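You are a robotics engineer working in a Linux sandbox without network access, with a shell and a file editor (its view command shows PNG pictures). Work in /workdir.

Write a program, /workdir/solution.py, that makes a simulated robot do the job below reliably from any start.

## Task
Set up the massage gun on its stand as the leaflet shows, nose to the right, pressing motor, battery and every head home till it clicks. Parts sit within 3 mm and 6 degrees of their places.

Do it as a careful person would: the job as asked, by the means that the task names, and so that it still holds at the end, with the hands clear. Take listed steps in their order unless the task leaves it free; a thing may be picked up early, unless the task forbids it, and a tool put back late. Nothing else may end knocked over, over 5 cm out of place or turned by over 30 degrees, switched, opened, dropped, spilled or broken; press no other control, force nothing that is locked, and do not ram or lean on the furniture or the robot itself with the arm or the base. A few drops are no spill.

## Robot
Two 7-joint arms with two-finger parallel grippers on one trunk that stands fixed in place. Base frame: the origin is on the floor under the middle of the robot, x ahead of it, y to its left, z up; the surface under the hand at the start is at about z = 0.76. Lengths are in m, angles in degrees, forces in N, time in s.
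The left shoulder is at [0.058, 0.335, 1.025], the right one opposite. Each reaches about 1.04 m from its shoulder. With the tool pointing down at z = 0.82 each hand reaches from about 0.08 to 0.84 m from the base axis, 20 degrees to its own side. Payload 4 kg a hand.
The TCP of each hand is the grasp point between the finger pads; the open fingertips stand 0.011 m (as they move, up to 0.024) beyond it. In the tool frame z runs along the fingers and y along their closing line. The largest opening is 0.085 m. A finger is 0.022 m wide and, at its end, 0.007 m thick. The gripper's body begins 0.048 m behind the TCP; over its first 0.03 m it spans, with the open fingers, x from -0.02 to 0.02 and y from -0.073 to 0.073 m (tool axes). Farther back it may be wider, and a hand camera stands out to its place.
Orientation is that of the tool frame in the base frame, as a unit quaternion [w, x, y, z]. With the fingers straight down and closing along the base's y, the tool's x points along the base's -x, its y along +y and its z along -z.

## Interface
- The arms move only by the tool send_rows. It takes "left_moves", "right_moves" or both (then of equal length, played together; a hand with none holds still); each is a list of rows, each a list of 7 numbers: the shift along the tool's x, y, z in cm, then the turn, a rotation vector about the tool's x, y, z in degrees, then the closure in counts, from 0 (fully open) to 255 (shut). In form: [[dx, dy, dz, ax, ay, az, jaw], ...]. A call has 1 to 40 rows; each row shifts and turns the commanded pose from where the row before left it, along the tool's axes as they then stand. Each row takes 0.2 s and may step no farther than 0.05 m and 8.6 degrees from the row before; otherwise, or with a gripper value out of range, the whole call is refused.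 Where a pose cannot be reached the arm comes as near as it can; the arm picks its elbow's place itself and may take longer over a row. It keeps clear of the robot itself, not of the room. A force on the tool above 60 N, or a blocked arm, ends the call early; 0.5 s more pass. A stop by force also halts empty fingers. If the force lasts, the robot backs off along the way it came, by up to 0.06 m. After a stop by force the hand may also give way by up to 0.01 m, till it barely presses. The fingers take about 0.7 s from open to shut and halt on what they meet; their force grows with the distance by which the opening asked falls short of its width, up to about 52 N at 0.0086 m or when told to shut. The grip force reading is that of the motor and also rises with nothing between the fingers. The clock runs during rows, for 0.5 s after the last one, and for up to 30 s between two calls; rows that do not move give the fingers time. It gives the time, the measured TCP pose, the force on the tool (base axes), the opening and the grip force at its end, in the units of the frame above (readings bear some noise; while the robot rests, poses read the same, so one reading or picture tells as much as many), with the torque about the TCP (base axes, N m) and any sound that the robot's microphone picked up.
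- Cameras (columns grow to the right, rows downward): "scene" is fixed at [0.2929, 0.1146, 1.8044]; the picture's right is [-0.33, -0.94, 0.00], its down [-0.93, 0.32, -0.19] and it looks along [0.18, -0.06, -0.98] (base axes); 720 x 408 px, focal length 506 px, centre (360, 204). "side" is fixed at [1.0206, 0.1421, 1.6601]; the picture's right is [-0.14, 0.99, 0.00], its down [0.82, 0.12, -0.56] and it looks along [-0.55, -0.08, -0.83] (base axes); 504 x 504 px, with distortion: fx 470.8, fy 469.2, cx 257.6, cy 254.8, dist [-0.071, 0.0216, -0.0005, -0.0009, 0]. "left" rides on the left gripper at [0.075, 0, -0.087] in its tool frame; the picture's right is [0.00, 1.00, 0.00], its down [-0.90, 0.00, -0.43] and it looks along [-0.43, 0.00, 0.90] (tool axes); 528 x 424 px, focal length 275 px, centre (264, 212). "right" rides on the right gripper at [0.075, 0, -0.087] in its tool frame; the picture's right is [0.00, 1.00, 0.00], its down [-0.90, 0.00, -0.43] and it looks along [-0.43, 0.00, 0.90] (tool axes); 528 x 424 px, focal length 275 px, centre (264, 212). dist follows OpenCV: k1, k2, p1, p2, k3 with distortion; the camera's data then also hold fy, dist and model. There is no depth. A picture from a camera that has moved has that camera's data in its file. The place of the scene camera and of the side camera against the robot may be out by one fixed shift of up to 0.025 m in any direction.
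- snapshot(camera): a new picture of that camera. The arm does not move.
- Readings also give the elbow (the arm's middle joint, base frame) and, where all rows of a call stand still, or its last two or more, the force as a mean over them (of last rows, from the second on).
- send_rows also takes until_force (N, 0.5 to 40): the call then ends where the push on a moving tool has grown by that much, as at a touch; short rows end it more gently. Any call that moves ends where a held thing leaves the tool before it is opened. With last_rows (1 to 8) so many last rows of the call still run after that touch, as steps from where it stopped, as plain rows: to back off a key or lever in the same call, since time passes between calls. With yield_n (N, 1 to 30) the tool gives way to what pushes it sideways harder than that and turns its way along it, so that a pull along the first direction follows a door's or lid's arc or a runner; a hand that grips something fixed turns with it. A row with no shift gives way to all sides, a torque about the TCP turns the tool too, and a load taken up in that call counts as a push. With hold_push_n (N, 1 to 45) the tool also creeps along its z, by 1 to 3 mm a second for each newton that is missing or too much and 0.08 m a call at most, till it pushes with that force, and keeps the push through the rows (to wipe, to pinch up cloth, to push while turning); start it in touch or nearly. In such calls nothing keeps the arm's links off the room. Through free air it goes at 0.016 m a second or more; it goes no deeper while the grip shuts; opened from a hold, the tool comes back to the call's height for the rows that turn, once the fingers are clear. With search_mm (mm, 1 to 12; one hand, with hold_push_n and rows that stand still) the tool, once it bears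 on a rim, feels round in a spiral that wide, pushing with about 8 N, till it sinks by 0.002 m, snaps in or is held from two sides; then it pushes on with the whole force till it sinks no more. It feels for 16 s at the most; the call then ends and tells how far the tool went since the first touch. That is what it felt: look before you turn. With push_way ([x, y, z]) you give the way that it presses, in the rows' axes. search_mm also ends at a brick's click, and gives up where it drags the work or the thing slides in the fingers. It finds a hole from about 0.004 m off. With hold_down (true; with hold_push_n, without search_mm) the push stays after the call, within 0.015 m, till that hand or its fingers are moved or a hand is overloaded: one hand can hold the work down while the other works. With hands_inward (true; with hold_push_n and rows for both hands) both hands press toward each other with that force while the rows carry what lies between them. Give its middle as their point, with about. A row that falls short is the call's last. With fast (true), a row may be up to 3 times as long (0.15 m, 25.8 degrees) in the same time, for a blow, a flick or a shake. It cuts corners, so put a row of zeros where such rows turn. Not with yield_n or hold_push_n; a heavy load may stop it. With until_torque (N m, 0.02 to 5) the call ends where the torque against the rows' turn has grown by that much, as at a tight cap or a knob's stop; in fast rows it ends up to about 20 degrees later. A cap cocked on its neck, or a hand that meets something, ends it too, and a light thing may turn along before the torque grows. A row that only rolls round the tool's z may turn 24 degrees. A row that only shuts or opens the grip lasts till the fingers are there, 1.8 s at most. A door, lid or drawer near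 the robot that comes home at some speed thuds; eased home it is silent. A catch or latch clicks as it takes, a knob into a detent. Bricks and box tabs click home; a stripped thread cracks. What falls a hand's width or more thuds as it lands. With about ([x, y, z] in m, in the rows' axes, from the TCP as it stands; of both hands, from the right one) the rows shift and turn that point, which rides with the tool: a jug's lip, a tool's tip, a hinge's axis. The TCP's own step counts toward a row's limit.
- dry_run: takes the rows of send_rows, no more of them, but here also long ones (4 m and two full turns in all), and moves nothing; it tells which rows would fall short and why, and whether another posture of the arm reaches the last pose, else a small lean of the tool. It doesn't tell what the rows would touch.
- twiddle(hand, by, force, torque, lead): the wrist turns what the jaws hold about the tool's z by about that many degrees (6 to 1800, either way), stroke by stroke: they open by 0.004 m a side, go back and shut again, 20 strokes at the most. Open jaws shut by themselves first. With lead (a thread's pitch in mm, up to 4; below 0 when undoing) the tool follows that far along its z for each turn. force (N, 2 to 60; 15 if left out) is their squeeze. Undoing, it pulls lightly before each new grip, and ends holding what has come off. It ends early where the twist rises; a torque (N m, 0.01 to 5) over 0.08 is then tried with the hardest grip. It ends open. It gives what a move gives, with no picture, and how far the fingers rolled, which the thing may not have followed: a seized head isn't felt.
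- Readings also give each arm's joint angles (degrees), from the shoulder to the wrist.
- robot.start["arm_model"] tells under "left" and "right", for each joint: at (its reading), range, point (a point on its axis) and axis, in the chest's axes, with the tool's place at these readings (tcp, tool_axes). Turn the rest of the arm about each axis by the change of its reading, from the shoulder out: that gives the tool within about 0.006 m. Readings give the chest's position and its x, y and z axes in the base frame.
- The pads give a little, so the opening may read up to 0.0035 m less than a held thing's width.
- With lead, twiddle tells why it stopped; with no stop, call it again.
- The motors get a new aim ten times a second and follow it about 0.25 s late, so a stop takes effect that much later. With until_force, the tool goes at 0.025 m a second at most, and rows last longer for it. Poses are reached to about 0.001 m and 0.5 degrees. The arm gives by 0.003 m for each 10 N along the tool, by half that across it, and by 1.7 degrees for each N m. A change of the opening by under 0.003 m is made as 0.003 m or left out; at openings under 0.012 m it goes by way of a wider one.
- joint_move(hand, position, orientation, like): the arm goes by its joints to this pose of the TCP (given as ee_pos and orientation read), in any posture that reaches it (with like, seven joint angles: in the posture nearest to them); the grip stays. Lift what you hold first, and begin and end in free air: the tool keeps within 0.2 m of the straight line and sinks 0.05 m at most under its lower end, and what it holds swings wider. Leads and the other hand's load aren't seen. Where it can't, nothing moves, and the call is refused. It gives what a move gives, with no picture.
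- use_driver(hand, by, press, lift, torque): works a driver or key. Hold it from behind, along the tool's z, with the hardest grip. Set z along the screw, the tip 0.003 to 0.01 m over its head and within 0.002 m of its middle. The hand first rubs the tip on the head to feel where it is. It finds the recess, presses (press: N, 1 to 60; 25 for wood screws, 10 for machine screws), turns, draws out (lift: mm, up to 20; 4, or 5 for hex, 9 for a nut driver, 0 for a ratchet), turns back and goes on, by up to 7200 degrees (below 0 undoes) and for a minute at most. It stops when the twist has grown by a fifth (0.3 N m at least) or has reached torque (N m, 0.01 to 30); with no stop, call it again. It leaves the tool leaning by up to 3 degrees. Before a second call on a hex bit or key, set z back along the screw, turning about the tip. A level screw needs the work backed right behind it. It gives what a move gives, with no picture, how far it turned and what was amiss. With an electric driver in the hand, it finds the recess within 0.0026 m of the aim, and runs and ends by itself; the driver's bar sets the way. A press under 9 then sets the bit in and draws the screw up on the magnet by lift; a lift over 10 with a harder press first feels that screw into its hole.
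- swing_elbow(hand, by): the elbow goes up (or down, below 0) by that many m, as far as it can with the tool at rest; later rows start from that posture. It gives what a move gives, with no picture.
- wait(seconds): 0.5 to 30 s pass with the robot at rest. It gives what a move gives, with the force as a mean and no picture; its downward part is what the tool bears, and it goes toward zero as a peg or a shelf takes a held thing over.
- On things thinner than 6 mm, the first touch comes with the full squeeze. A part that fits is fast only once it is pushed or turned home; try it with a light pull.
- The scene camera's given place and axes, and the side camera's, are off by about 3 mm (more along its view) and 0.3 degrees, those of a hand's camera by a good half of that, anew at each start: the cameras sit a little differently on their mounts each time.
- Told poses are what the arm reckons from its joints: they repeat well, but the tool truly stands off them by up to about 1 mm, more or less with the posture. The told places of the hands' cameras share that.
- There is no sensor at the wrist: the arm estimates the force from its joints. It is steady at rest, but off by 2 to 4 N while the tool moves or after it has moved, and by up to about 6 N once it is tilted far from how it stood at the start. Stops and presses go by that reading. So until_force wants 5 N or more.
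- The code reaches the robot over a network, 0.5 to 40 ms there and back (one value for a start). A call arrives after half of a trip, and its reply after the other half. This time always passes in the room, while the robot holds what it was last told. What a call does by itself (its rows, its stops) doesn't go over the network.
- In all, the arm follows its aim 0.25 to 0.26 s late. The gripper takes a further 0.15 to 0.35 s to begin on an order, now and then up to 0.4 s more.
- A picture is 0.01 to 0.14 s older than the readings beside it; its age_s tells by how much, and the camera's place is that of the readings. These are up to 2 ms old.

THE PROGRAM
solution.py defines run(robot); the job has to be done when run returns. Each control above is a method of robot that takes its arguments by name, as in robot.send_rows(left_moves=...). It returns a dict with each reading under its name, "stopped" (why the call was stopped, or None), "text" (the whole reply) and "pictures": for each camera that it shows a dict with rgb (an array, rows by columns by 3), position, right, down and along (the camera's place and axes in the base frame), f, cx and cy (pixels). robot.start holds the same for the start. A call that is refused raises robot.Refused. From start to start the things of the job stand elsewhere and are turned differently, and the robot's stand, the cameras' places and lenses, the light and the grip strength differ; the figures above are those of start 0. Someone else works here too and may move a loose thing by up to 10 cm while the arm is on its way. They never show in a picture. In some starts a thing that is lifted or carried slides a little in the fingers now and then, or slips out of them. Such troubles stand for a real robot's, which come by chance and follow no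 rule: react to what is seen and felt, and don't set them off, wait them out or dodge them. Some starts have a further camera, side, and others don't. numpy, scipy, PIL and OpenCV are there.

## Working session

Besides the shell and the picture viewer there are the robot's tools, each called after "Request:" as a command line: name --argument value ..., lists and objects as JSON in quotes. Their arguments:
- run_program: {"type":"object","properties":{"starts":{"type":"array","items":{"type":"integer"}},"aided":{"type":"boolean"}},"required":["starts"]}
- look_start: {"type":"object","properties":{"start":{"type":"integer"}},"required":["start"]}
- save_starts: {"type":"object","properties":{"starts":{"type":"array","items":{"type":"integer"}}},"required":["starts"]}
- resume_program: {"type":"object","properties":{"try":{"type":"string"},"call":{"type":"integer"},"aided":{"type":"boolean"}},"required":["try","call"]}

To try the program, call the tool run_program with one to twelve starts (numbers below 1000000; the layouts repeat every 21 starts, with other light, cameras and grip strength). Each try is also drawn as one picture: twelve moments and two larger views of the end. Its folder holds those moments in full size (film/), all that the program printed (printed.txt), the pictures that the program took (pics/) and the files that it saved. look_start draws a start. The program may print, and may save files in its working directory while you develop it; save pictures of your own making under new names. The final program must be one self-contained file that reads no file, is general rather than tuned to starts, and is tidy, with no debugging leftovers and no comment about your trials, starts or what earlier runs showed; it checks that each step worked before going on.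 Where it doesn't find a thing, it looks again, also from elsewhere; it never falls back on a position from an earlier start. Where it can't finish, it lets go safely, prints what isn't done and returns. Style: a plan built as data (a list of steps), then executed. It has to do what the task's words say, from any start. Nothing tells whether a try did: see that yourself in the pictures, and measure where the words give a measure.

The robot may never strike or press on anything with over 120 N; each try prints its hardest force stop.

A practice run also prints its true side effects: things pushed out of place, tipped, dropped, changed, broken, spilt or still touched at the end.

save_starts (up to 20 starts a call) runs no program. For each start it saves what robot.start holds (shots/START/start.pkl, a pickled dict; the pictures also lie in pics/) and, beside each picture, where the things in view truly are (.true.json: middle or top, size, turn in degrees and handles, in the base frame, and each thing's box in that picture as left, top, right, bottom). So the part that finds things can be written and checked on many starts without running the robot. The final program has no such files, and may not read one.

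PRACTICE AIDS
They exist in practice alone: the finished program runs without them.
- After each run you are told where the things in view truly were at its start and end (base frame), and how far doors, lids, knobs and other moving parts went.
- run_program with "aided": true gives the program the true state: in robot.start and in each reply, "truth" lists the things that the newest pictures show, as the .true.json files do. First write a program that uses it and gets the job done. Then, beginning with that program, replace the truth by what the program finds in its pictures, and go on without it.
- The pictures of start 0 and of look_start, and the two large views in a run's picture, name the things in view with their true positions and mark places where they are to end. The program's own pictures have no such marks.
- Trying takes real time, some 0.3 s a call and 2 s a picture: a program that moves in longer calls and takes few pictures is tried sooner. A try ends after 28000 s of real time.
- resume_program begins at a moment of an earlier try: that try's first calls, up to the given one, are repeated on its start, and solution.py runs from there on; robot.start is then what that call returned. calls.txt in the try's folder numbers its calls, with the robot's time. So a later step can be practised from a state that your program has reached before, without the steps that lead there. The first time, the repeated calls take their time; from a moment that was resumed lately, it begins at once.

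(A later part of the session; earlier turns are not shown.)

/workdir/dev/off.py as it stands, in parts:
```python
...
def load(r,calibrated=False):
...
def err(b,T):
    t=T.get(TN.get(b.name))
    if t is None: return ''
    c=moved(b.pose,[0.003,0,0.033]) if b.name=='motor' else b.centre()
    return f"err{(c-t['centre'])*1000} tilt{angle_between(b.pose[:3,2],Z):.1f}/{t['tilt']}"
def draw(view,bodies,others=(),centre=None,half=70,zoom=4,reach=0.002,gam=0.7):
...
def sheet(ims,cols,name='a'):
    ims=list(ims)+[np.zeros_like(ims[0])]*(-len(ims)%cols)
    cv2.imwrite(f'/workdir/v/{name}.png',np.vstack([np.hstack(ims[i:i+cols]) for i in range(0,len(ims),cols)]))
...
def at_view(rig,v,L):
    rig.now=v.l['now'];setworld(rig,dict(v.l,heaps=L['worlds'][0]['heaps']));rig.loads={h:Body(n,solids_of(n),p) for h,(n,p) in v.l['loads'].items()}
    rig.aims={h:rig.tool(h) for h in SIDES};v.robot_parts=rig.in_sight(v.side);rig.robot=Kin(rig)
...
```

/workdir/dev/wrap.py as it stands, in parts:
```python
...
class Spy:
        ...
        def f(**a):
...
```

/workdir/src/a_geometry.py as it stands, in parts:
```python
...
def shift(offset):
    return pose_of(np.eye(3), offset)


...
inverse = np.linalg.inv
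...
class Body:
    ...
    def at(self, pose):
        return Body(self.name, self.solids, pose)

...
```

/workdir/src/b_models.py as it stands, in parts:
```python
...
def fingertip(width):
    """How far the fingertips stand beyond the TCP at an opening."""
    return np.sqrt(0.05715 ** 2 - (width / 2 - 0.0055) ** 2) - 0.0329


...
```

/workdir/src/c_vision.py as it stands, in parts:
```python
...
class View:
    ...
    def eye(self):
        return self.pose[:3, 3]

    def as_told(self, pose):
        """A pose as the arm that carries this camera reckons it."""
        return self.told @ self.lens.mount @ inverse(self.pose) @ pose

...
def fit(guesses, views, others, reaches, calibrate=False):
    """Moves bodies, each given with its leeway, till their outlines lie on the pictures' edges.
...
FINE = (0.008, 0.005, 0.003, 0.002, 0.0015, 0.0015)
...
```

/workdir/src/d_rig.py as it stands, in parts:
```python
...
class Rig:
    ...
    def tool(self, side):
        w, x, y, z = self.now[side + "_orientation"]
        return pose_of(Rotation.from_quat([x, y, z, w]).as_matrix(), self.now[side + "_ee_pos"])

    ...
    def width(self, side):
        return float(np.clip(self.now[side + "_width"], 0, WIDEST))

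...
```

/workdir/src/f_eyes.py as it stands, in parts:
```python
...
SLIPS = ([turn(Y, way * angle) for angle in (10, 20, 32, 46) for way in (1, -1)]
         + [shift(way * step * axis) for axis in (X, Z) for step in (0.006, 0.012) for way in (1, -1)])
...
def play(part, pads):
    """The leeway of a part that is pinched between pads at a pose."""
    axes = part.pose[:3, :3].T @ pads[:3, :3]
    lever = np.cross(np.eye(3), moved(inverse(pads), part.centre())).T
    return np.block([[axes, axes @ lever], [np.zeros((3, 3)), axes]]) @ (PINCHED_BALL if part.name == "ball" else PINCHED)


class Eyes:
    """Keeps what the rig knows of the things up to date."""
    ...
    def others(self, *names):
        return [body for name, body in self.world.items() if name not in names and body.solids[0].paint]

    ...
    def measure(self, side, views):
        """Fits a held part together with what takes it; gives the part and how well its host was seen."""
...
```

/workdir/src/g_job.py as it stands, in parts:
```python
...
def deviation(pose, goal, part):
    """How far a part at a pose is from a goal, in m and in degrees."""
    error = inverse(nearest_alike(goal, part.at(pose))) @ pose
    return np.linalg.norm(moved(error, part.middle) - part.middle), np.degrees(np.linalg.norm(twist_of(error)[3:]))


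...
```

```bash
cd /workdir; cat dev/t15.py; sed -n 1,140p src/b_models.py
```

```text
exec(open('/workdir/dev/off.py').read())
# replays in-hand measurements
for run in sys.argv[1:]:
  rig,V,L=load(run,True)
  for i,v in enumerate(V):
    if v.side in v.l['loads'] and v.tag.startswith('insert'):
        views=[v]+[w for w in V[i+1:i+2] if w.side!=v.side and w.l['loads']]
        for w in views[::-1]: at_view(rig,w,L)
        if len(views)>1: rig.now=views[1].l['now']
        e=Eyes(rig);part=rig.load(v.side);t=time.time()
        if SOCKETS[part.name][0] not in rig.world: continue
        b,q=e.measure(v.side,views);d=deviation(v.as_told(b.pose),part.pose,part)
        print(v.l['call'],part.name,len(views),f"host{q:.2f} chg {d[0]*1000:.1f} {d[1]:.1f}",err(b,views[-1].l['truth']),f'{time.time()-t:.1f}s')
        if v.l['call']>820 or run.endswith('15') and v.l['call']>150: break
# ------------------------------------------------- the things, sizes in mm

ALONG_X = turn(Y, 90)
HEADS = {"flat": "blue", "bullet": "red", "fork": "green",
         "wedge": "yellow", "thumb": "orange", "cushion": "white"}
RINGS = {name: (-125 + 50 * i, -35) for i, name in enumerate(HEADS)}
WELLS = {"handle": (-40, 35, 21.3), "battery": (105, 35, 19.3)}
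HOLDERS = [(210, 0), (290, 0), (290, -80), (-210, 0), (-290, 0), (-210, 75), (-290, 75)]
PEG = (-264, -78)
STAND_HEIGHT, BOARD_HEIGHT = 32, 14
SHOULDER = 112
NOSE = (80, 0, 40)


def disc(x, y, z, radius, paint):
    return lathe([(radius, z - 0.2), (radius, z)], paint, shift([x, y, 0]))


def stand_solids():
    solids = [block((-151.7, 151.7), (-71.7, 71.7), (0, STAND_HEIGHT), "grey")]
    for name, (x, y) in RINGS.items():
        solids += [disc(x, y, STAND_HEIGHT + 0.2, 18.5, HEADS[name]),
                   disc(x, y, STAND_HEIGHT + 0.4, 8.3, "black")]
    return solids + [disc(x, y, STAND_HEIGHT + 0.2, r, "black") for x, y, r in WELLS.values()]


def board_solids():
    top = (BOARD_HEIGHT, 38)
    return [block((-330, 330), (-110, 110), (0, BOARD_HEIGHT), "wood"),
            block((185, 315), (-18, 18), top, "wood"), block((265, 315), (-98, -62), top, "wood"),
            block((-315, -185), (-18, 18), top, "wood"), block((-315, -185), (57, 93), top, "wood"),
            lathe([(22, BOARD_HEIGHT), (22, 26)], "wood", shift([*PEG, 0])),
            lathe([(15, 26), (15, 38)], "wood", shift([*PEG, 0]))]


def rounded(levels, paint):
    """A piece with round corners from (half length, half width, corner radius, height) levels."""
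    return Solid([(sx * (x - r + r * np.cos(a)), sy * (y - r + r * np.sin(a)), z) for x, y, r, z in levels
                  for sx in (-1, 1) for sy in (-1, 1) for a in np.linspace(0, np.pi / 2, 5)], paint)


def box_solids():
    return [rounded([(116, 78, 26, 0), (127, 89, 28, 160)], "cream"),
            rounded([(136, 98, 36, 160), (136, 98, 36, 177)], "cream"),
            block((-153, 153), (-40, 40), (132, 170))]


def leaflet_solids():
    return [Solid([(x, y, z) for x in (-210, 210) for y, z in ((-96, 0), (0, 265), (96, 0))], "cream")]


def head_solids(name):
    paint = HEADS.get(name, "black")
    stem = [lathe([(6.5, 0), (8, 1.5), (8, 18)], "black"), lathe([(12, 18), (12, 34)], paint)]
    if name == "fork":
        prong = [(6, 46)] + dome(6, 64.6, 6, steps=3)
        yoke = [(15.7, 6.7, 2.5, 34), (17.8, 8.8, 3.5, 36.3), (17.8, 8.8, 3.5, 44.6), (15.7, 6.7, 2.5, 46.8)]
        return stem + [rounded(yoke, paint)] + [lathe(prong, paint, shift([x, 0, 0]), sides=16) for x in (-11.5, 11.5)]
    if name == "wedge":
        return stem + [rounded([(17, 11.1, 1.5, 35), (17, 3.2, 1.5, 67.2)], paint)]
    profile = {
        "flat": [(12, 34), (18.9, 42), (18.9, 54), (17.4, 55.8)],
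        "bullet": [(11, 34), (11, 52.5), (9.9, 60), (6.7, 69), (3.9, 72.5), (0, 73.8)],
        "thumb": [(12, 34), (13.3, 42), (14, 50), (13.4, 57), (10.2, 63.5), (7, 66.5), (0, 68)],
        "cushion": [(18, 33.5), (18, 58), (10, 60)],
        "ball": dome(23, 53, 23, -60, 10),
    }[name]
    return stem + [lathe(profile, paint, squash=0.76 if name == "thumb" else 1)]


def motor_solids():
    axis = shift([0, 0, NOSE[2]]) @ ALONG_X
    return [lathe([(20, 0), (20, 24)], "black"),
            lathe([(23.8, -52), (26, -49.8), (26, 30)], "steel", axis), lathe([(26.2, 30), (26.2, 35)], "blue", axis),
            lathe([(26, 35), (26, 42.4), (16, 58.3)], "steel", axis),
            lathe([(13.8, 58.3), (13.8, NOSE[0])], "steel", axis),
            lathe([(8.2, NOSE[0]), (8.2, NOSE[0] + 0.2)], "black", axis)]


def part_solids(name):
    """A part's pieces; z is its axis, with the end that goes in at 0, and x is its wide way."""
    if name == "battery":
        return [lathe([(17, 0), (18.9, 2), (18.9, 50)], "black"), lathe([(18.9, 50), (18.9, 70.5), (17.8, 71.6)], "teal")]
    if name == "handle":
        return [lathe([(19.3, 0), (20.8, 1.5), (20.8, SHOULDER)], "black"),
                lathe([(15, SHOULDER), (15, 122.6)], "steel"), lathe([(15, 122.6), (13.6, 124)], "silver")]
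    return motor_solids() if name == "motor" else head_solids(name)


# A hold is a place for the pads: its pose in the part, the turns about the part's axis and the
# tilts about the closing line at which the jaws can close on it, its width, how unwelcome it is,
# and whether it is firm enough to press the part home with.
Hold = namedtuple("Hold", "pose spins tilts width cost firm")
ANY_WAY, WIDE_WAY, THIN_WAY = tuple(range(0, 360, 15)), (90, 270), (0, 180)


def hold(height, spins, width, cost=0.0, roll=0, tilts=range(-135, 136, 15)):
    return Hold(shift(height * MM * Z) @ turn(X, roll), spins, tilts, width * MM, cost, True)


def by_faces(low, high, cost, spins=ANY_WAY, tilts=(0,)):
    """Holds in which the jaws close along the part's axis."""
    return [hold((low + high) / 2, spins, high - low, cost, roll, tilts)._replace(firm=False) for roll in (90, -90)]


# paint, patch: what marks a part out and where; symmetry: the turn about its axis after which it
# looks the same (0 if it is round); rests: how it lies when it has fallen over.
Kind = namedtuple("Kind", "paint patch symmetry rests holds")
NECK = [hold(27, ANY_WAY, 24, 0.5), hold(21, ANY_WAY, 24, 0.6), hold(6, ANY_WAY, 16, 1.0)]
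PARTS = {
    "battery": Kind("teal", (0, 0, 61), 0, [turn(X, 90)],
                    [hold(56, ANY_WAY, 37.8), hold(44, ANY_WAY, 37.8), hold(30, ANY_WAY, 37.8),
                     hold(14, ANY_WAY, 37.8, 0.4), *by_faces(0, 71.6, 0.6)]),
    "handle": Kind("silver", (0, 0, 121), 0, [turn(X, 90)],
                   [hold(96, ANY_WAY, 41.6), hold(75, ANY_WAY, 41.6), hold(40, ANY_WAY, 41.6, 0.3)]),
    "motor": Kind("silver", (5, 0, 45), 360, [turn(X, 102), turn(X, -102)],
                  [hold(40, THIN_WAY, 52, abs(roll) / 80, roll) for roll in (0, 15, -15, 30, -30, 60, -60, 90, -90)]),
    "ball": Kind("black", (0, 0, 53), 0, [turn(X, 73)], [hold(53, ANY_WAY, 45.6), *NECK]),
    "flat": Kind("blue", (0, 0, 44), 0, [turn(X, 75)],
                 [hold(48, ANY_WAY, 37.8), *NECK, *by_faces(0, 55.8, 0.6)]),
    "bullet": Kind("red", (0, 0, 44), 0, [turn(X, 92)],
                   [hold(46, ANY_WAY, 22), hold(40, ANY_WAY, 24, 0.2), hold(52, ANY_WAY, 22, 0.3),
                    *NECK, *by_faces(0, 73.8, 0.9)]),
    "fork": Kind("green", (0, 0, 42), 180, [turn(X, 100), turn(X, 76)],
                 [hold(50, WIDE_WAY, 35.6), hold(42, WIDE_WAY, 35.6, 0.1), hold(60, WIDE_WAY, 35, 0.2),
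                  hold(46, THIN_WAY, 17.6, 0.4), *NECK, *by_faces(0, 70.6, 1.0, THIN_WAY, (0, 15, -15))]),
    "wedge": Kind("yellow", (0, 0, 44), 180, [turn(X, 103)],
                  [hold(48, WIDE_WAY, 34), hold(56, WIDE_WAY, 34, 0.1), hold(31, THIN_WAY, 24, 0.6), *NECK]),
    "thumb": Kind("orange", (0, 0, 44), 180, [turn(X, 93)],
                  [hold(50, WIDE_WAY, 28), hold(50, THIN_WAY, 21.3), *NECK, *by_faces(0, 68, 0.9)]),
    "cushion": Kind("white", (0, 0, 48), 0, [turn(X, 90)], [hold(47, ANY_WAY, 36), *NECK, *by_faces(0, 61, 0.6)]),
}
# What each part goes into or onto, and how deep in mm.
SOCKETS = {"battery": ("stand", 26), "handle": ("stand", 26), "motor": ("handle", 12), "ball": ("motor", 18),
           **{name: ("stand", 18) for name in HEADS}}


def place_of(name, world):
    """The pose in which a part belongs."""
    host, depth = world[SOCKETS[name][0]].pose, SOCKETS[name][1]
```

```bash
cd /workdir; cat > dev/t21.py <<'E'
exec(open('/workdir/dev/off.py').read())
# shows in-hand measurements at given calls
run=sys.argv[1];calls=list(map(int,sys.argv[2:]))
rig,V,L=load(run,True);ims=[]
for i,v in enumerate(V):
    if v.side in v.l['loads'] and any(abs(v.l['call']-c)<3 for c in calls):
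        views=[v]+[w for w in V[i+1:i+2] if w.side!=v.side and w.l['loads']]
        for w in views[::-1]: at_view(rig,w,L)
        if len(views)>1: rig.now=views[1].l['now']
        e=Eyes(rig);part=rig.load(v.side)
        pads=rig.tool(v.side)@shift((fingertip(rig.width(v.side))-0.008)*Z)
        guesses=[part.at(pads@slip@inverse(pads)@part.pose) for slip in [np.eye(4),*SLIPS]]
        fits=[fit([(g,play(g,pads))],views,e.others(),FINE[1:-1])[0] for g in guesses]
        print(v.l['call'],[(round(f.evidence),round(deviation(f.body.pose,part.pose,part)[1])) for f in fits])
        b,q=e.measure(v.side,views);d=deviation(v.as_told(b.pose),part.pose,part)
        print(v.l['call'],part.name,len(views),f"host{q:.2f} chg {d[0]*1000:.1f} {d[1]:.1f}",err(b,views[-1].l['truth']))
        for w in views: ims+= [draw(w,[part],e.others(),zoom=2.5,half=80),draw(w,[b],e.others(),zoom=2.5,half=80)]
sheet(ims,4)
E
OMP_NUM_THREADS=1 python3 dev/t21.py 018_start10 1010 1032
```

```text
1009 [(12, 2), (19, 11), (6, 9), (20, 12), (2, 17), (-24, 24), (-1, 32), (-14, 50), (-23, 50), (4, 7), (17, 5), (-39, 3), (-53, 1), (18, 4), (3, 0), (-13, 2), (-45, 2)]
1009 cushion 2 host0.44 chg 1.4 11.7 err[-0.17  0.67 -1.13] tilt11.3/1
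1031 [(27, 2), (34, 12), (13, 6), (39, 13), (7, 15), (-32, 27), (0, 33), (-27, 45), (-23, 47), (19, 10), (26, 4), (-47, 2), (-67, 1), (25, 3), (22, 1), (-23, 1), (-32, 2)]
1031 cushion 2 host0.54 chg 1.6 10.8 err[-0.31  0.16 -0.24] tilt10.9/1
```

View /workdir/v/a.png

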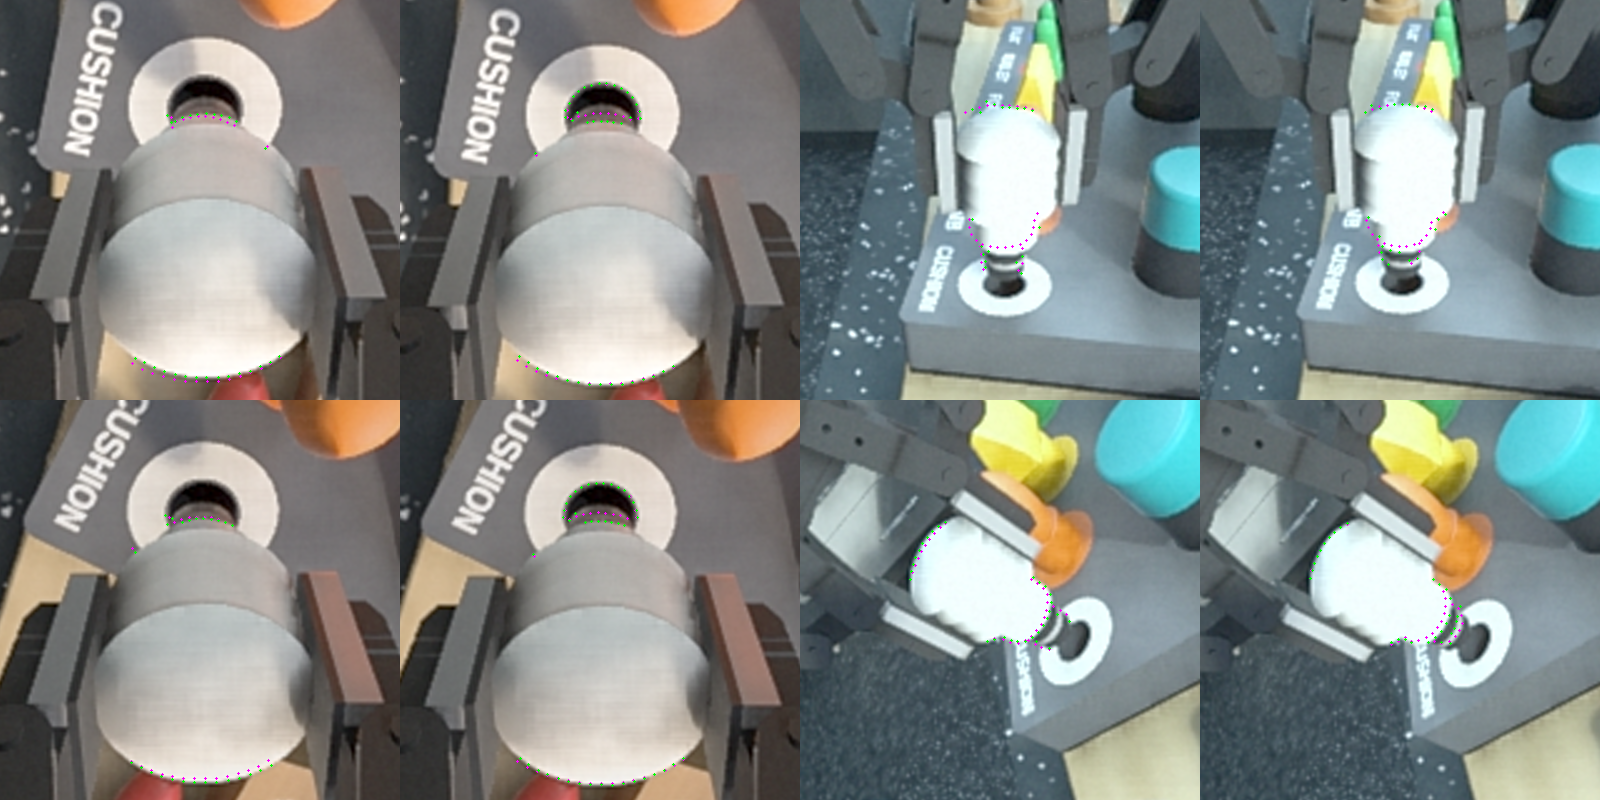

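```bash
cd /workdir; for s in 0 2 4 8 10; do echo "== $s"; grep -B5 -A1 -E "!! the (fork|thumb|cushion|wedge|flat|bullet|battery) (doesn't)" runs/018_start$s/notes.txt | grep -E 'measure|enter|press|!!|next_move|\*' | cut -c1-230; done | head -90
```

```text
== 0
[245 457s] measure fork n2 host0.79 chg 1.6mm 5.7deg off[-0.7 2.1 59.6] 5.7deg err[0.2 -0.4 -0.5] t5/5
[250 461s] measure fork n2 host0.72 chg 0.3mm 0.3deg off[-0.0 0.2 26.9] 0.3deg err[0.7 0.0 0.1] t0/0
[252 465s] enter fork 9:12.2/0.3/0.3 True
[255 474s] press fork 20:5.2/1.2/0.9 | 30:3.8/1.7/2.1 | 40:0.1/2.6/4.8 False
[255 474s] !! the fork doesn't go home
[264 484s] measure fork n2 host0.75 chg 4.1mm 5.7deg off[1.4 -6.7 63.3] 5.5deg err[0.3 -0.5 -0.6] t6/6
[269 489s] measure fork n2 host0.68 chg 0.4mm 0.6deg off[-0.4 -0.7 27.9] 0.8deg err[0.1 -0.6 -0.0] t1/1
[272 509s] enter fork 9:18.0/0.6/0.3 | FEEL:16.6/3.5/0.5 nostop False
[272 509s] !! the fork doesn't find its way in
[281 517s] measure fork n2 host0.75 chg 4.4mm 12.6deg off[-0.0 -11.9 61.5] 12.8deg err[0.4 -0.8 -0.3] t13/14
[396 695s] next_move cushion direct l0.3 p0 z33 w36+20
[420 734s] measure cushion n2 host0.46 chg 0.8mm 1.1deg off[-1.0 0.3 60.9] 1.1deg err[1.2 -0.2 -2.5] t1/0
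[425 739s] measure cushion n2 host0.53 chg 4.2mm 7.4deg off[7.4 -0.0 30.4] 7.4deg err[1.4 -4.1 0.7] t7/1
[428 752s] enter cushion 9:20.3/0.5/0.3 | FEEL:20.9/10.5/1.4 nostop False
[428 752s] !! the cushion doesn't find its way in
[437 761s] measure cushion n2 host0.49 chg 4.3mm 7.0deg off[-7.2 0.2 58.0] 6.9deg err[1.4 -0.7 -1.7] t7/6
== 2
[275 652s] measure fork n2 host0.75 chg 1.6mm 1.6deg off[-0.3 0.5 58.4] 1.6deg err[0.4 0.6 -0.6] t1/1
[280 657s] measure fork n2 host0.75 chg 0.8mm 0.6deg off[0.9 0.1 26.4] 0.7deg err[0.1 0.4 -0.4] t0/1
[282 661s] enter fork 9:12.2/0.3/0.2 True
[285 669s] press fork 20:4.9/0.5/0.9 | 30:3.0/1.2/2.6 | 40:1.5/1.6/5.6 False
[285 669s] !! the fork doesn't go home
[294 677s] measure fork n2 host0.77 chg 1.2mm 6.8deg off[-0.3 -5.1 60.2] 6.7deg err[-0.5 0.9 0.2] t7/7
[299 682s] measure fork n2 host0.72 chg 0.4mm 0.4deg off[0.4 0.2 26.6] 0.2deg err[-0.6 0.5 -0.1] t0/1
[301 686s] enter fork 9:12.0/0.2/0.4 True
[304 695s] press fork 20:4.7/1.1/0.9 | 30:3.1/1.4/2.5 | 40:1.1/1.9/6.0 False
[304 695s] !! the fork doesn't go home
[313 712s]    * send_rows 6 touch
== 4
[334 620s] !! joint_move was refused: it found no way there; nothing moved
[344 637s] measure thumb n2 host0.71 chg 1.2mm 1.5deg off[-1.9 0.3 60.1] 1.6deg err[-0.2 1.6 -0.4] t2/1
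[349 642s] measure thumb n2 host0.72 chg 0.8mm 0.6deg off[-1.0 0.7 27.9] 1.0deg err[-0.3 1.2 0.3] t1/1
[352 662s] enter thumb 9:18.6/0.6/0.2 | FEEL:15.6/3.9/1.8 nostop False
[352 662s] !! the thumb doesn't find its way in
[361 670s] measure thumb n2 host0.69 chg 4.9mm 15.5deg off[13.3 -0.1 63.4] 15.4deg err[0.0 0.4 -0.4] t15/16
== 8
== 10
[264 594s] measure battery n2 host0.57 chg 1.3mm 2.5deg off[0.8 2.4 58.8] 2.4deg err[-18.1 8.1 -5.8] t2/2
[269 598s] measure battery n2 host0.46 chg 1.1mm 1.7deg off[-0.1 0.8 35.9] 1.6deg err[-18.3 8.0 -3.5] t2/2
[271 602s] enter battery 9:21.7/1.3/0.5 True
[274 609s] press battery 20:21.6/0.6/0.7 | 30:20.9/2.8/2.0 | 40:18.9/6.0/4.9 False
[274 609s] !! the battery doesn't go home
[851 1776s] measure fork n2 host0.69 chg 1.2mm 5.9deg off[1.5 5.4 60.6] 5.9deg err[0.1 0.9 0.6] t6/6
[856 1781s] measure fork n2 host0.53 chg 0.5mm 0.8deg off[-0.1 0.5 27.0] 1.0deg err[0.7 1.6 1.3] t1/1
[858 1785s] enter fork 9:11.5/0.3/0.7 True
[861 1794s] press fork 20:5.2/0.6/0.8 | 30:3.1/1.9/2.1 | 40:1.9/2.2/4.7 False
[861 1794s] !! the fork doesn't go home
[870 1803s] measure fork n2 host0.73 chg 1.5mm 5.1deg off[1.2 -4.4 60.8] 5.0deg err[0.1 1.5 0.9] t5/5
```

```bash
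cd /workdir; cat src/d_rig.py
```

```text
# ---------------------------------------------------------------- moving

ARM_RADIUS = 0.06
PARKING = {"left": (0.42, 0.5, 1.1), "right": (0.42, -0.5, 1.1)}
FIXTURES = [
    Body("table", [block((330, 1500), (-1500, 1500), (-100, 0))], shift([0, 0, TABLE_Z])),
    Body("trunk", [block((-200, 190), (-480, 480), (500, 770)), block((-120, 30), (-70, 70), (700, 1900))],
         np.eye(4)),
]


def other(side):
    return SIDES[1 - SIDES.index(side)]


def between(start, end, shares):
    """Poses on the straight way from one pose to another."""
    step = twist_of(inverse(start) @ end)
    return np.array([start @ twist(step * share) for share in shares])


class Rig:
    """The robot, what it holds and what it knows to stand around it."""

    def __init__(self, robot):
        self.robot, self.now = robot, robot.start
        chest = np.array(self.now["chest position"])
        self.arms = {side: Arm(self.now["arm_model"][side], chest) for side in SIDES}
        self.lenses = {side: Lens() for side in SIDES}
        self.aims = {side: self.tool(side) for side in SIDES}
        self.jaws = {side: 0 for side in SIDES}
        self.loads = {}
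        self.world = {}
        self.clicks = 0
        self.random = np.random.default_rng(0)

    def tool(self, side):
        w, x, y, z = self.now[side + "_orientation"]
        return pose_of(Rotation.from_quat([x, y, z, w]).as_matrix(), self.now[side + "_ee_pos"])

    def posture(self, side):
        return np.radians(self.now[side + "_joint angles"])

    def width(self, side):
        return float(np.clip(self.now[side + "_width"], 0, WIDEST))

    def force(self, side):
        return np.array(self.now[side + "_contact_force"])

    def hand(self, side, tool=None):
        solids = hand_model(round(self.width(side) / MM))[0]
        return Body("hand", solids, self.tool(side) if tool is None else tool)

    def load(self, side):
        """The held part where it is now."""
        return self.loads[side].at(self.tool(side) @ self.loads[side].pose)

    def limb(self, side, posture=None):
        """An arm with its hand and its load, as bodies; or the bare arm in another posture."""
        if posture is not None:
            return [self.hand(side, self.arms[side].forward(posture[None])[0][0])] + self.arms[side].links(posture)
        held = [self.load(side)] if side in self.loads else []
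        return [self.hand(side)] + self.arms[side].links(self.posture(side)) + held

    def in_sight(self, side):
        """What a hand's camera may see of the robot: its own fingers and palm, and the other arm."""
        hand = self.hand(side)
        held = [self.load(side)] if side in self.loads else []
        return [Body("hand", hand.solids[:7], hand.pose), *held, *self.limb(other(side))]

    def things(self, without=()):
        return FIXTURES + [body for name, body in self.world.items() if name not in without]

    def call(self, control, **arguments):
        try:
            self.now = getattr(self.robot, control)(**arguments)
        except self.robot.Refused as refusal:
            raise Trouble(f"{control} was refused: {refusal}") from refusal
        self.clicks += any(sound in self.now["text"].partition("heard")[2] for sound in ("snap", "click"))
        return self.now

    def settle(self, seconds=0.5):
        return self.call("wait", seconds=seconds)

    def picture(self, side):
        self.settle()
        return View(self.robot.snapshot(camera=side)["pictures"][side], self.lenses[side], self.in_sight(side))

    def grip(self, side, width):
        """Drives the fingers to an opening; 0 is the hardest grip."""
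        self.jaws[side] = int(np.clip(round((WIDEST - width) / WIDTH_PER_COUNT), 0, 255))
        self.call("send_rows", **{side + "_moves": [[0.0] * 6 + [self.jaws[side]]]})
        return self.width(side)

    def rows(self, side, poses):
        steps = [twist_of(inverse(a) @ b) for a, b in zip([self.aims[side], *poses], poses)]
        return [[*map(float, s[:3] * 100), *map(float, np.degrees(s[3:])), self.jaws[side]] for s in steps]

    def follow(self, paths, **options):
        """Leads one hand or both through poses; tells whether they got to the end."""
        moves = {side + "_moves": self.rows(side, poses) for side, poses in paths.items()}
        reply = self.call("send_rows", **moves, **options)
        arrived = not reply["stopped"] and "out of reach" not in reply["text"]
        for side, poses in paths.items():
            self.aims[side] = poses[-1] if arrived else self.tool(side)
        return arrived

    def slide(self, side, goal, stride=0.015, **options):
        """Moves a hand along a straight line; tells whether it got to the end."""
        step = twist_of(inverse(self.aims[side]) @ goal)
        count = int(min(40, 1 + max(np.linalg.norm(step[:3]) / stride, np.linalg.norm(step[3:]) / 0.08)))
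        return self.follow({side: between(self.aims[side], goal, np.arange(1, count + 1) / count)}, **options)

    def nudge(self, side, offset, stride=0.015, **options):
        return self.slide(side, shift(offset) @ self.aims[side], stride, **options)

    def push(self, offsets, force):
        """Shifts one hand or both slowly till a force is met."""
        shares = np.arange(1, 21) / 20
        self.follow({side: [shift(share * offset) @ self.aims[side] for share in shares]
                     for side, offset in offsets.items()}, until_force=force)

    def feel(self, side, way, force):
        """Lets the held part, which bears on a rim, feel round for its hole."""
        self.call("send_rows", **{side + "_moves": [[0.0] * 6 + [self.jaws[side]]]}, hold_push_n=force, search_mm=4,
                  push_way=(way @ self.aims[side][:3, :3]).tolist())
        self.aims[side] = self.tool(side)

    def room(self, side, postures, bodies, reach=0.02):
        """The room around an arm, its hand and its load in each of a stack of postures."""
        arm = self.arms[side]
        tools = arm.forward(postures)[0]
        room = np.minimum(hand_clearance(bodies, tools, self.width(side), reach),
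                          clearance(bodies, arm.bones(postures), reach + ARM_RADIUS) - ARM_RADIUS)
        if side in self.loads:
            load = self.loads[side]
            room = np.minimum(room, clearance(bodies, moved(tools @ load.pose, load.corners[::3]), reach))
        return room

    def leg_is_clear(self, side, start, end, margins):
        count = int(np.abs(end - start).max() / 0.03) + 3
        postures = np.linspace(start, end, count)
        for sample in (postures[count // 2::5], postures):
            least_room, least_gap = margins(sample)
            if (self.room(side, sample, self.things()) < least_room).any():
                return False
            if (self.room(side, sample, self.limb(other(side)), 0.04) < least_gap).any():
                return False
        return True

    def route(self, side, goal):
        """Postures by which an arm gets to a posture without touching anything, or None."""
        arm, start = self.arms[side], self.posture(side)
        ends = np.array([start, goal])
        rooms = np.array([self.room(side, ends, self.things()), self.room(side, ends, self.limb(other(side)), 0.04)])
        if (rooms[:, 1] <= [0, 0.025]).any():
            return None

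        def margins(wanted, postures):
            """The room asked of things and of the other arm; near a cramped end, little more than there is."""
            places = arm.forward(np.vstack([ends, postures]))[0][:, :3, 3]
            distances = np.linalg.norm(places[2:] - places[:2, None], axis=-1)
            ramps = (rooms - 0.2 * np.abs(rooms) - MM)[..., None] + 0.1 * distances
            return np.minimum(ramps.min(1), [[wanted], [0.015 + wanted]])

        def displaced(posture, offset=0 * Z, back=0.0):
            tool = arm.forward(posture[None])[0][0]
            return arm.solve(shift(offset) @ tool @ shift(-back * Z), posture)

        def detours():
            yield []
            for height in (0.03, 0.06, 0.1, 0.16, 0.24):
                ups = [displaced(posture, height * Z - height / 4 * X) for posture in (start, ends.mean(0), goal)]
                backs = [displaced(posture, back=height) for posture in ends]
                yield from ([ups[1]], [ups[0]], [ups[2]], [ups[0], ups[2]], ups, backs[:1], backs[1:], backs)
            for _ in range(25):
                outs = [displaced(posture, self.random.normal(0.06 * Z, 0.04), 0.03) for posture in ends]
                middle = ends.mean(0) + self.random.normal(0, 0.35, 7)
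                yield [outs[0], np.clip(middle, arm.limits[:, 0] + 0.1, arm.limits[:, 1] - 0.1), outs[1]]

        for wanted in (0.015, 0.006):
            for vias in detours():
                stops = [start, *vias, goal]
                if all(stop is not None for stop in stops) and all(self.leg_is_clear(
                        side, a, b, functools.partial(margins, wanted)) for a, b in zip(stops, stops[1:])):
                    return stops
        return None

    def swing(self, side, start, end):
        """One leg of a route, in halves where the tool would sag or stray much; tells whether it ended as planned."""
        tools = self.arms[side].forward(np.linspace(start, end, 9))[0]
        way = tools[:, :3, 3]
        stray = np.linalg.norm(way - np.linspace(way[0], way[-1], 9), axis=1).max()
        if stray > 0.12 or way[:, 2].min() < way[[0, -1], 2].min() - 0.025:
            return self.swing(side, start, (start + end) / 2) and self.swing(side, (start + end) / 2, end)
        x, y, z, w = Rotation.from_matrix(tools[-1, :3, :3]).as_quat().tolist()
        try:
            self.call("joint_move", hand=side, position=way[-1].tolist(), orientation=[w, x, y, z],
                      like=np.degrees(end).tolist())
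        except Trouble:
            self.lead(side, start, end)
        arrived = np.linalg.norm(self.tool(side)[:3, 3] - way[-1]) < 0.005 and not self.now["stopped"]
        self.aims[side] = tools[-1] if arrived else self.tool(side)
        if self.now["stopped"]:
            raise Trouble(f"the {side} arm was stopped on its way")
        return arrived and np.abs(self.posture(side) - end).max() < 0.5

    def lead(self, side, start, end):
        """Leads the tool by rows along the way that it has between two postures."""
        tools = self.arms[side].forward(np.linspace(start, end, 17))[0]
        steps = np.array([twist_of(inverse(a) @ b) for a, b in zip(tools, tools[1:])])
        count = int(16 * max(np.linalg.norm(steps[:, :3], axis=1).max() / 0.025,
                             np.linalg.norm(steps[:, 3:], axis=1).max() / 0.09, np.abs(end - start).max() / 1.6)) + 2
        tools = self.arms[side].forward(np.linspace(start, end, count))[0]
        if self.slide(side, tools[0]):
            all(self.follow({side: tools[first:first + 40]}) for first in range(1, count, 40))

    def effort(self, side, postures, start=None):
        """How far it is from a posture to others."""
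        change = np.abs(postures - (self.posture(side) if start is None else start))
        return 0.25 * change.max(-1) + 0.05 * change.sum(-1)

    def reaches(self, side, tool, then=()):
        """Postures for a tool pose, easiest first, from which further poses can be reached too."""
        arm = self.arms[side]
        postures, strain = (v[0] for v in arm.postures(tool[None]))
        costs = strain + self.effort(side, postures)
        for i in np.argsort(costs)[:6]:
            posture = arm.solve(tool, postures[i]) if np.isfinite(costs[i]) else None
            if posture is not None and all(arm.solve(later, posture) is not None for later in then):
                yield posture

    def travel(self, side, tool, then=(), clear_way=True):
        """Takes a hand to a pose through free air; the other one makes way if it has to."""
        for _ in range(3):
            routes = (self.route(side, posture) for posture in itertools.islice(self.reaches(side, tool, then), 3))
            stops = next(filter(None, routes), None)
            if stops is None:
                break
            if all(self.swing(side, start, end) for start, end in zip(stops, stops[1:])):
                return True
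        return clear_way and self.make_way(side) and self.travel(side, tool, then, False)

    def make_way(self, side):
        """Gets the other arm out of an arm's way; tells whether that was still to be done and went well."""
        if np.linalg.norm(self.tool(other(side))[:3, 3] - PARKING[other(side)]) < 0.02:
            return False
        return self.park(other(side)) or self.park(side) and self.park(other(side))

    def park(self, side):
        """Takes a hand up and out to its own side."""
        tools = np.array([frame(direction(0, -pitch), direction(heading, 0), PARKING[side])
                          for heading in range(15, 360, 30) for pitch in (90, 60)])
        postures, strain = self.arms[side].postures(tools)
        order = np.argsort((strain + self.effort(side, postures)).min(1))
        return any(self.travel(side, tools[i], clear_way=False) for i in order[:4])

    def free_places(self, side, postures, keep_clear, clear_way):
        """The numbers of the postures in which an arm has room all round."""
        checks = [(self.things(), 0.018), (keep_clear, 0.035), ([] if clear_way else self.limb(other(side)), 0.035)]
        for first in range(0, len(postures), 30):
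            numbers = np.arange(first, min(first + 30, len(postures)))
            for bodies, margin in checks:
                if len(numbers):
                    numbers = numbers[self.room(side, postures[numbers], bodies, margin + MM) > margin]
            yield from numbers

    def look(self, sides, target, eyes, costs, keep_clear=(), clear_way=True):
        """A picture of a point from the handiest of some places."""
        cameras = [frame(target - eye, np.cross(target - eye, Z + 1e-3 * X), eye) @ turn(Z, roll) @ turn(X, -10)
                   for eye in eyes for roll in range(0, 360, 30)]
        tools = np.array(cameras) @ inverse(CAMERA_MOUNT)
        options = []
        for side in sides:
            postures, strain = self.arms[side].postures(tools)
            totals = np.repeat(costs, 12)[:, None] + 0.5 * strain + self.effort(side, postures)
            best = np.arange(len(tools)), totals.argmin(1)
            order = [i for i in np.argsort(totals[best])[:900] if np.isfinite(totals[best][i])]
            free = self.free_places(side, postures[best][order], keep_clear, clear_way)
            options += [(totals[best][order[i]], side, order[i]) for i in itertools.islice(free, 6)]
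        for number, (_, side, i) in enumerate(sorted(options)):
            if self.travel(side, tools[i], clear_way=clear_way and number < 2):
                return self.picture(side)
        raise Trouble("there is no place to look from")
```

```bash
cd /workdir; for s in 0 2 4 8 10; do echo "== $s"; grep -E "(next_move|enter|press|grasp) (fork|wedge|thumb)" runs/018_start$s/notes.txt | cut -d' ' -f1,3- | cut -c1-130; done | grep -v grasp
```

```text
== 0
[202 next_move fork SHOVE r0.7 [10.4 -59.1 0.0] z[-0.0 -0.4 -0.9]
[224 next_move fork direct r2.9 p75 z59 w35+20
[252 enter fork 9:12.2/0.3/0.3 True
[255 press fork 20:5.2/1.2/0.9 | 30:3.8/1.7/2.1 | 40:0.1/2.6/4.8 False
[272 enter fork 9:18.0/0.6/0.3 | FEEL:16.6/3.5/0.5 nostop False
[296 enter fork 9:11.8/0.4/0.6 True
[298 press fork 20:5.1/0.6/0.6 | 30:-0.6/0.5/2.0 click True
[312 next_move wedge direct l2.6 p30 z54 w34+20
[340 enter wedge 9:5.9/1.0/0.4 True
[341 press wedge 20:0.3/0.1/0.4 click True
[353 next_move thumb direct r1.4 p45 z44 w21+20
[385 enter thumb 9:9.0/0.2/0.3 True
[387 press thumb 20:3.1/0.2/0.5 | 30:0.1/0.2/0.7 click True
== 2
[252 next_move fork direct l4.7 p90 z50 w36+7
[282 enter fork 9:12.2/0.3/0.2 True
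[285 press fork 20:4.9/0.5/0.9 | 30:3.0/1.2/2.6 | 40:1.5/1.6/5.6 False
[301 enter fork 9:12.0/0.2/0.4 True
[304 press fork 20:4.7/1.1/0.9 | 30:3.1/1.4/2.5 | 40:1.1/1.9/6.0 False
[324 next_move fork direct r2.6 p75 z41 w36+12
[354 enter fork 9:12.0/0.1/0.2 True
[357 press fork 20:5.3/0.2/0.4 | 30:2.2/0.5/0.6 | 40:-1.1/0.5/2.7 click True
[366 next_move wedge direct l2.5 p45 z52 w34+20
[395 enter wedge 9:13.0/0.8/0.5 True
[398 press wedge 20:5.9/0.6/0.7 | 30:4.6/0.9/0.8 | 40:0.5/1.1/1.1 click True
[410 next_move thumb direct r1.1 p45 z44 w21+20
[444 enter thumb 9:5.4/0.4/0.4 True
[445 press thumb 20:0.7/0.7/0.2 click True
== 4
[237 next_move fork direct r0.4 p15 z36 w36+20
[264 enter fork 9:11.1/0.1/0.1 True
[266 press fork 20:4.1/0.1/0.1 | 30:0.0/0.3/0.3 click True
[277 next_move wedge direct l2.5 p45 z52 w34+20
[305 enter wedge 9:6.9/1.1/0.7 True
[306 press wedge 20:1.7/0.8/0.8 click True
[320 next_move thumb direct r1.1 p45 z44 w21+20
[352 enter thumb 9:18.6/0.6/0.2 | FEEL:15.6/3.9/1.8 nostop False
[376 enter thumb 9:8.5/1.1/0.2 True
[378 press thumb 20:4.5/1.2/0.6 | 30:-0.0/0.7/1.0 click True
== 8
[293 next_move fork direct r0.6 p15 z36 w36+20
[321 enter fork 9:11.9/0.4/0.2 True
[324 press fork 20:5.5/0.5/0.2 | 30:4.5/1.0/0.4 | 40:-0.1/1.5/0.6 click True
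[339 next_move wedge direct l2.5 p45 z52 w34+20
[367 enter wedge 9:6.6/0.9/0.6 True
[368 press wedge 20:1.3/1.1/0.6 click True
[381 next_move thumb direct l2.1 p30 z38 w28+20
[412 enter thumb 9:16.0/0.6/0.2 | FEEL:5.6/1.1/0.7 True
[414 press thumb 20:4.3/1.2/1.0 | 30:0.1/0.5/1.5 click True
== 10
[789 next_move fork DETOUR r5.4 p75 z20 w24+20
[805 next_move fork DETOUR r5.5 p90 z35 w71+15
[829 next_move fork direct r2.0 p75 z49 w36+20
[858 enter fork 9:11.5/0.3/0.7 True
[861 press fork 20:5.2/0.6/0.8 | 30:3.1/1.9/2.1 | 40:1.9/2.2/4.7 False
[877 enter fork 9:10.0/0.6/0.6 True
[879 press fork 20:5.1/1.2/0.7 | 30:-0.3/1.3/2.2 click True
[891 next_move wedge direct l2.6 p45 z52 w34+20
[922 enter wedge 9:6.4/1.4/0.5 True
[924 press wedge 20:4.6/1.0/1.0 | 30:0.7/1.4/0.9 click True
[938 next_move thumb direct l1.1 p15 z36 w21+20
[966 enter thumb 9:11.8/0.7/0.3 True
[969 press thumb 20:4.4/0.6/0.3 | 30:3.6/0.8/0.4 | 40:-0.6/1.2/0.3 click True
```

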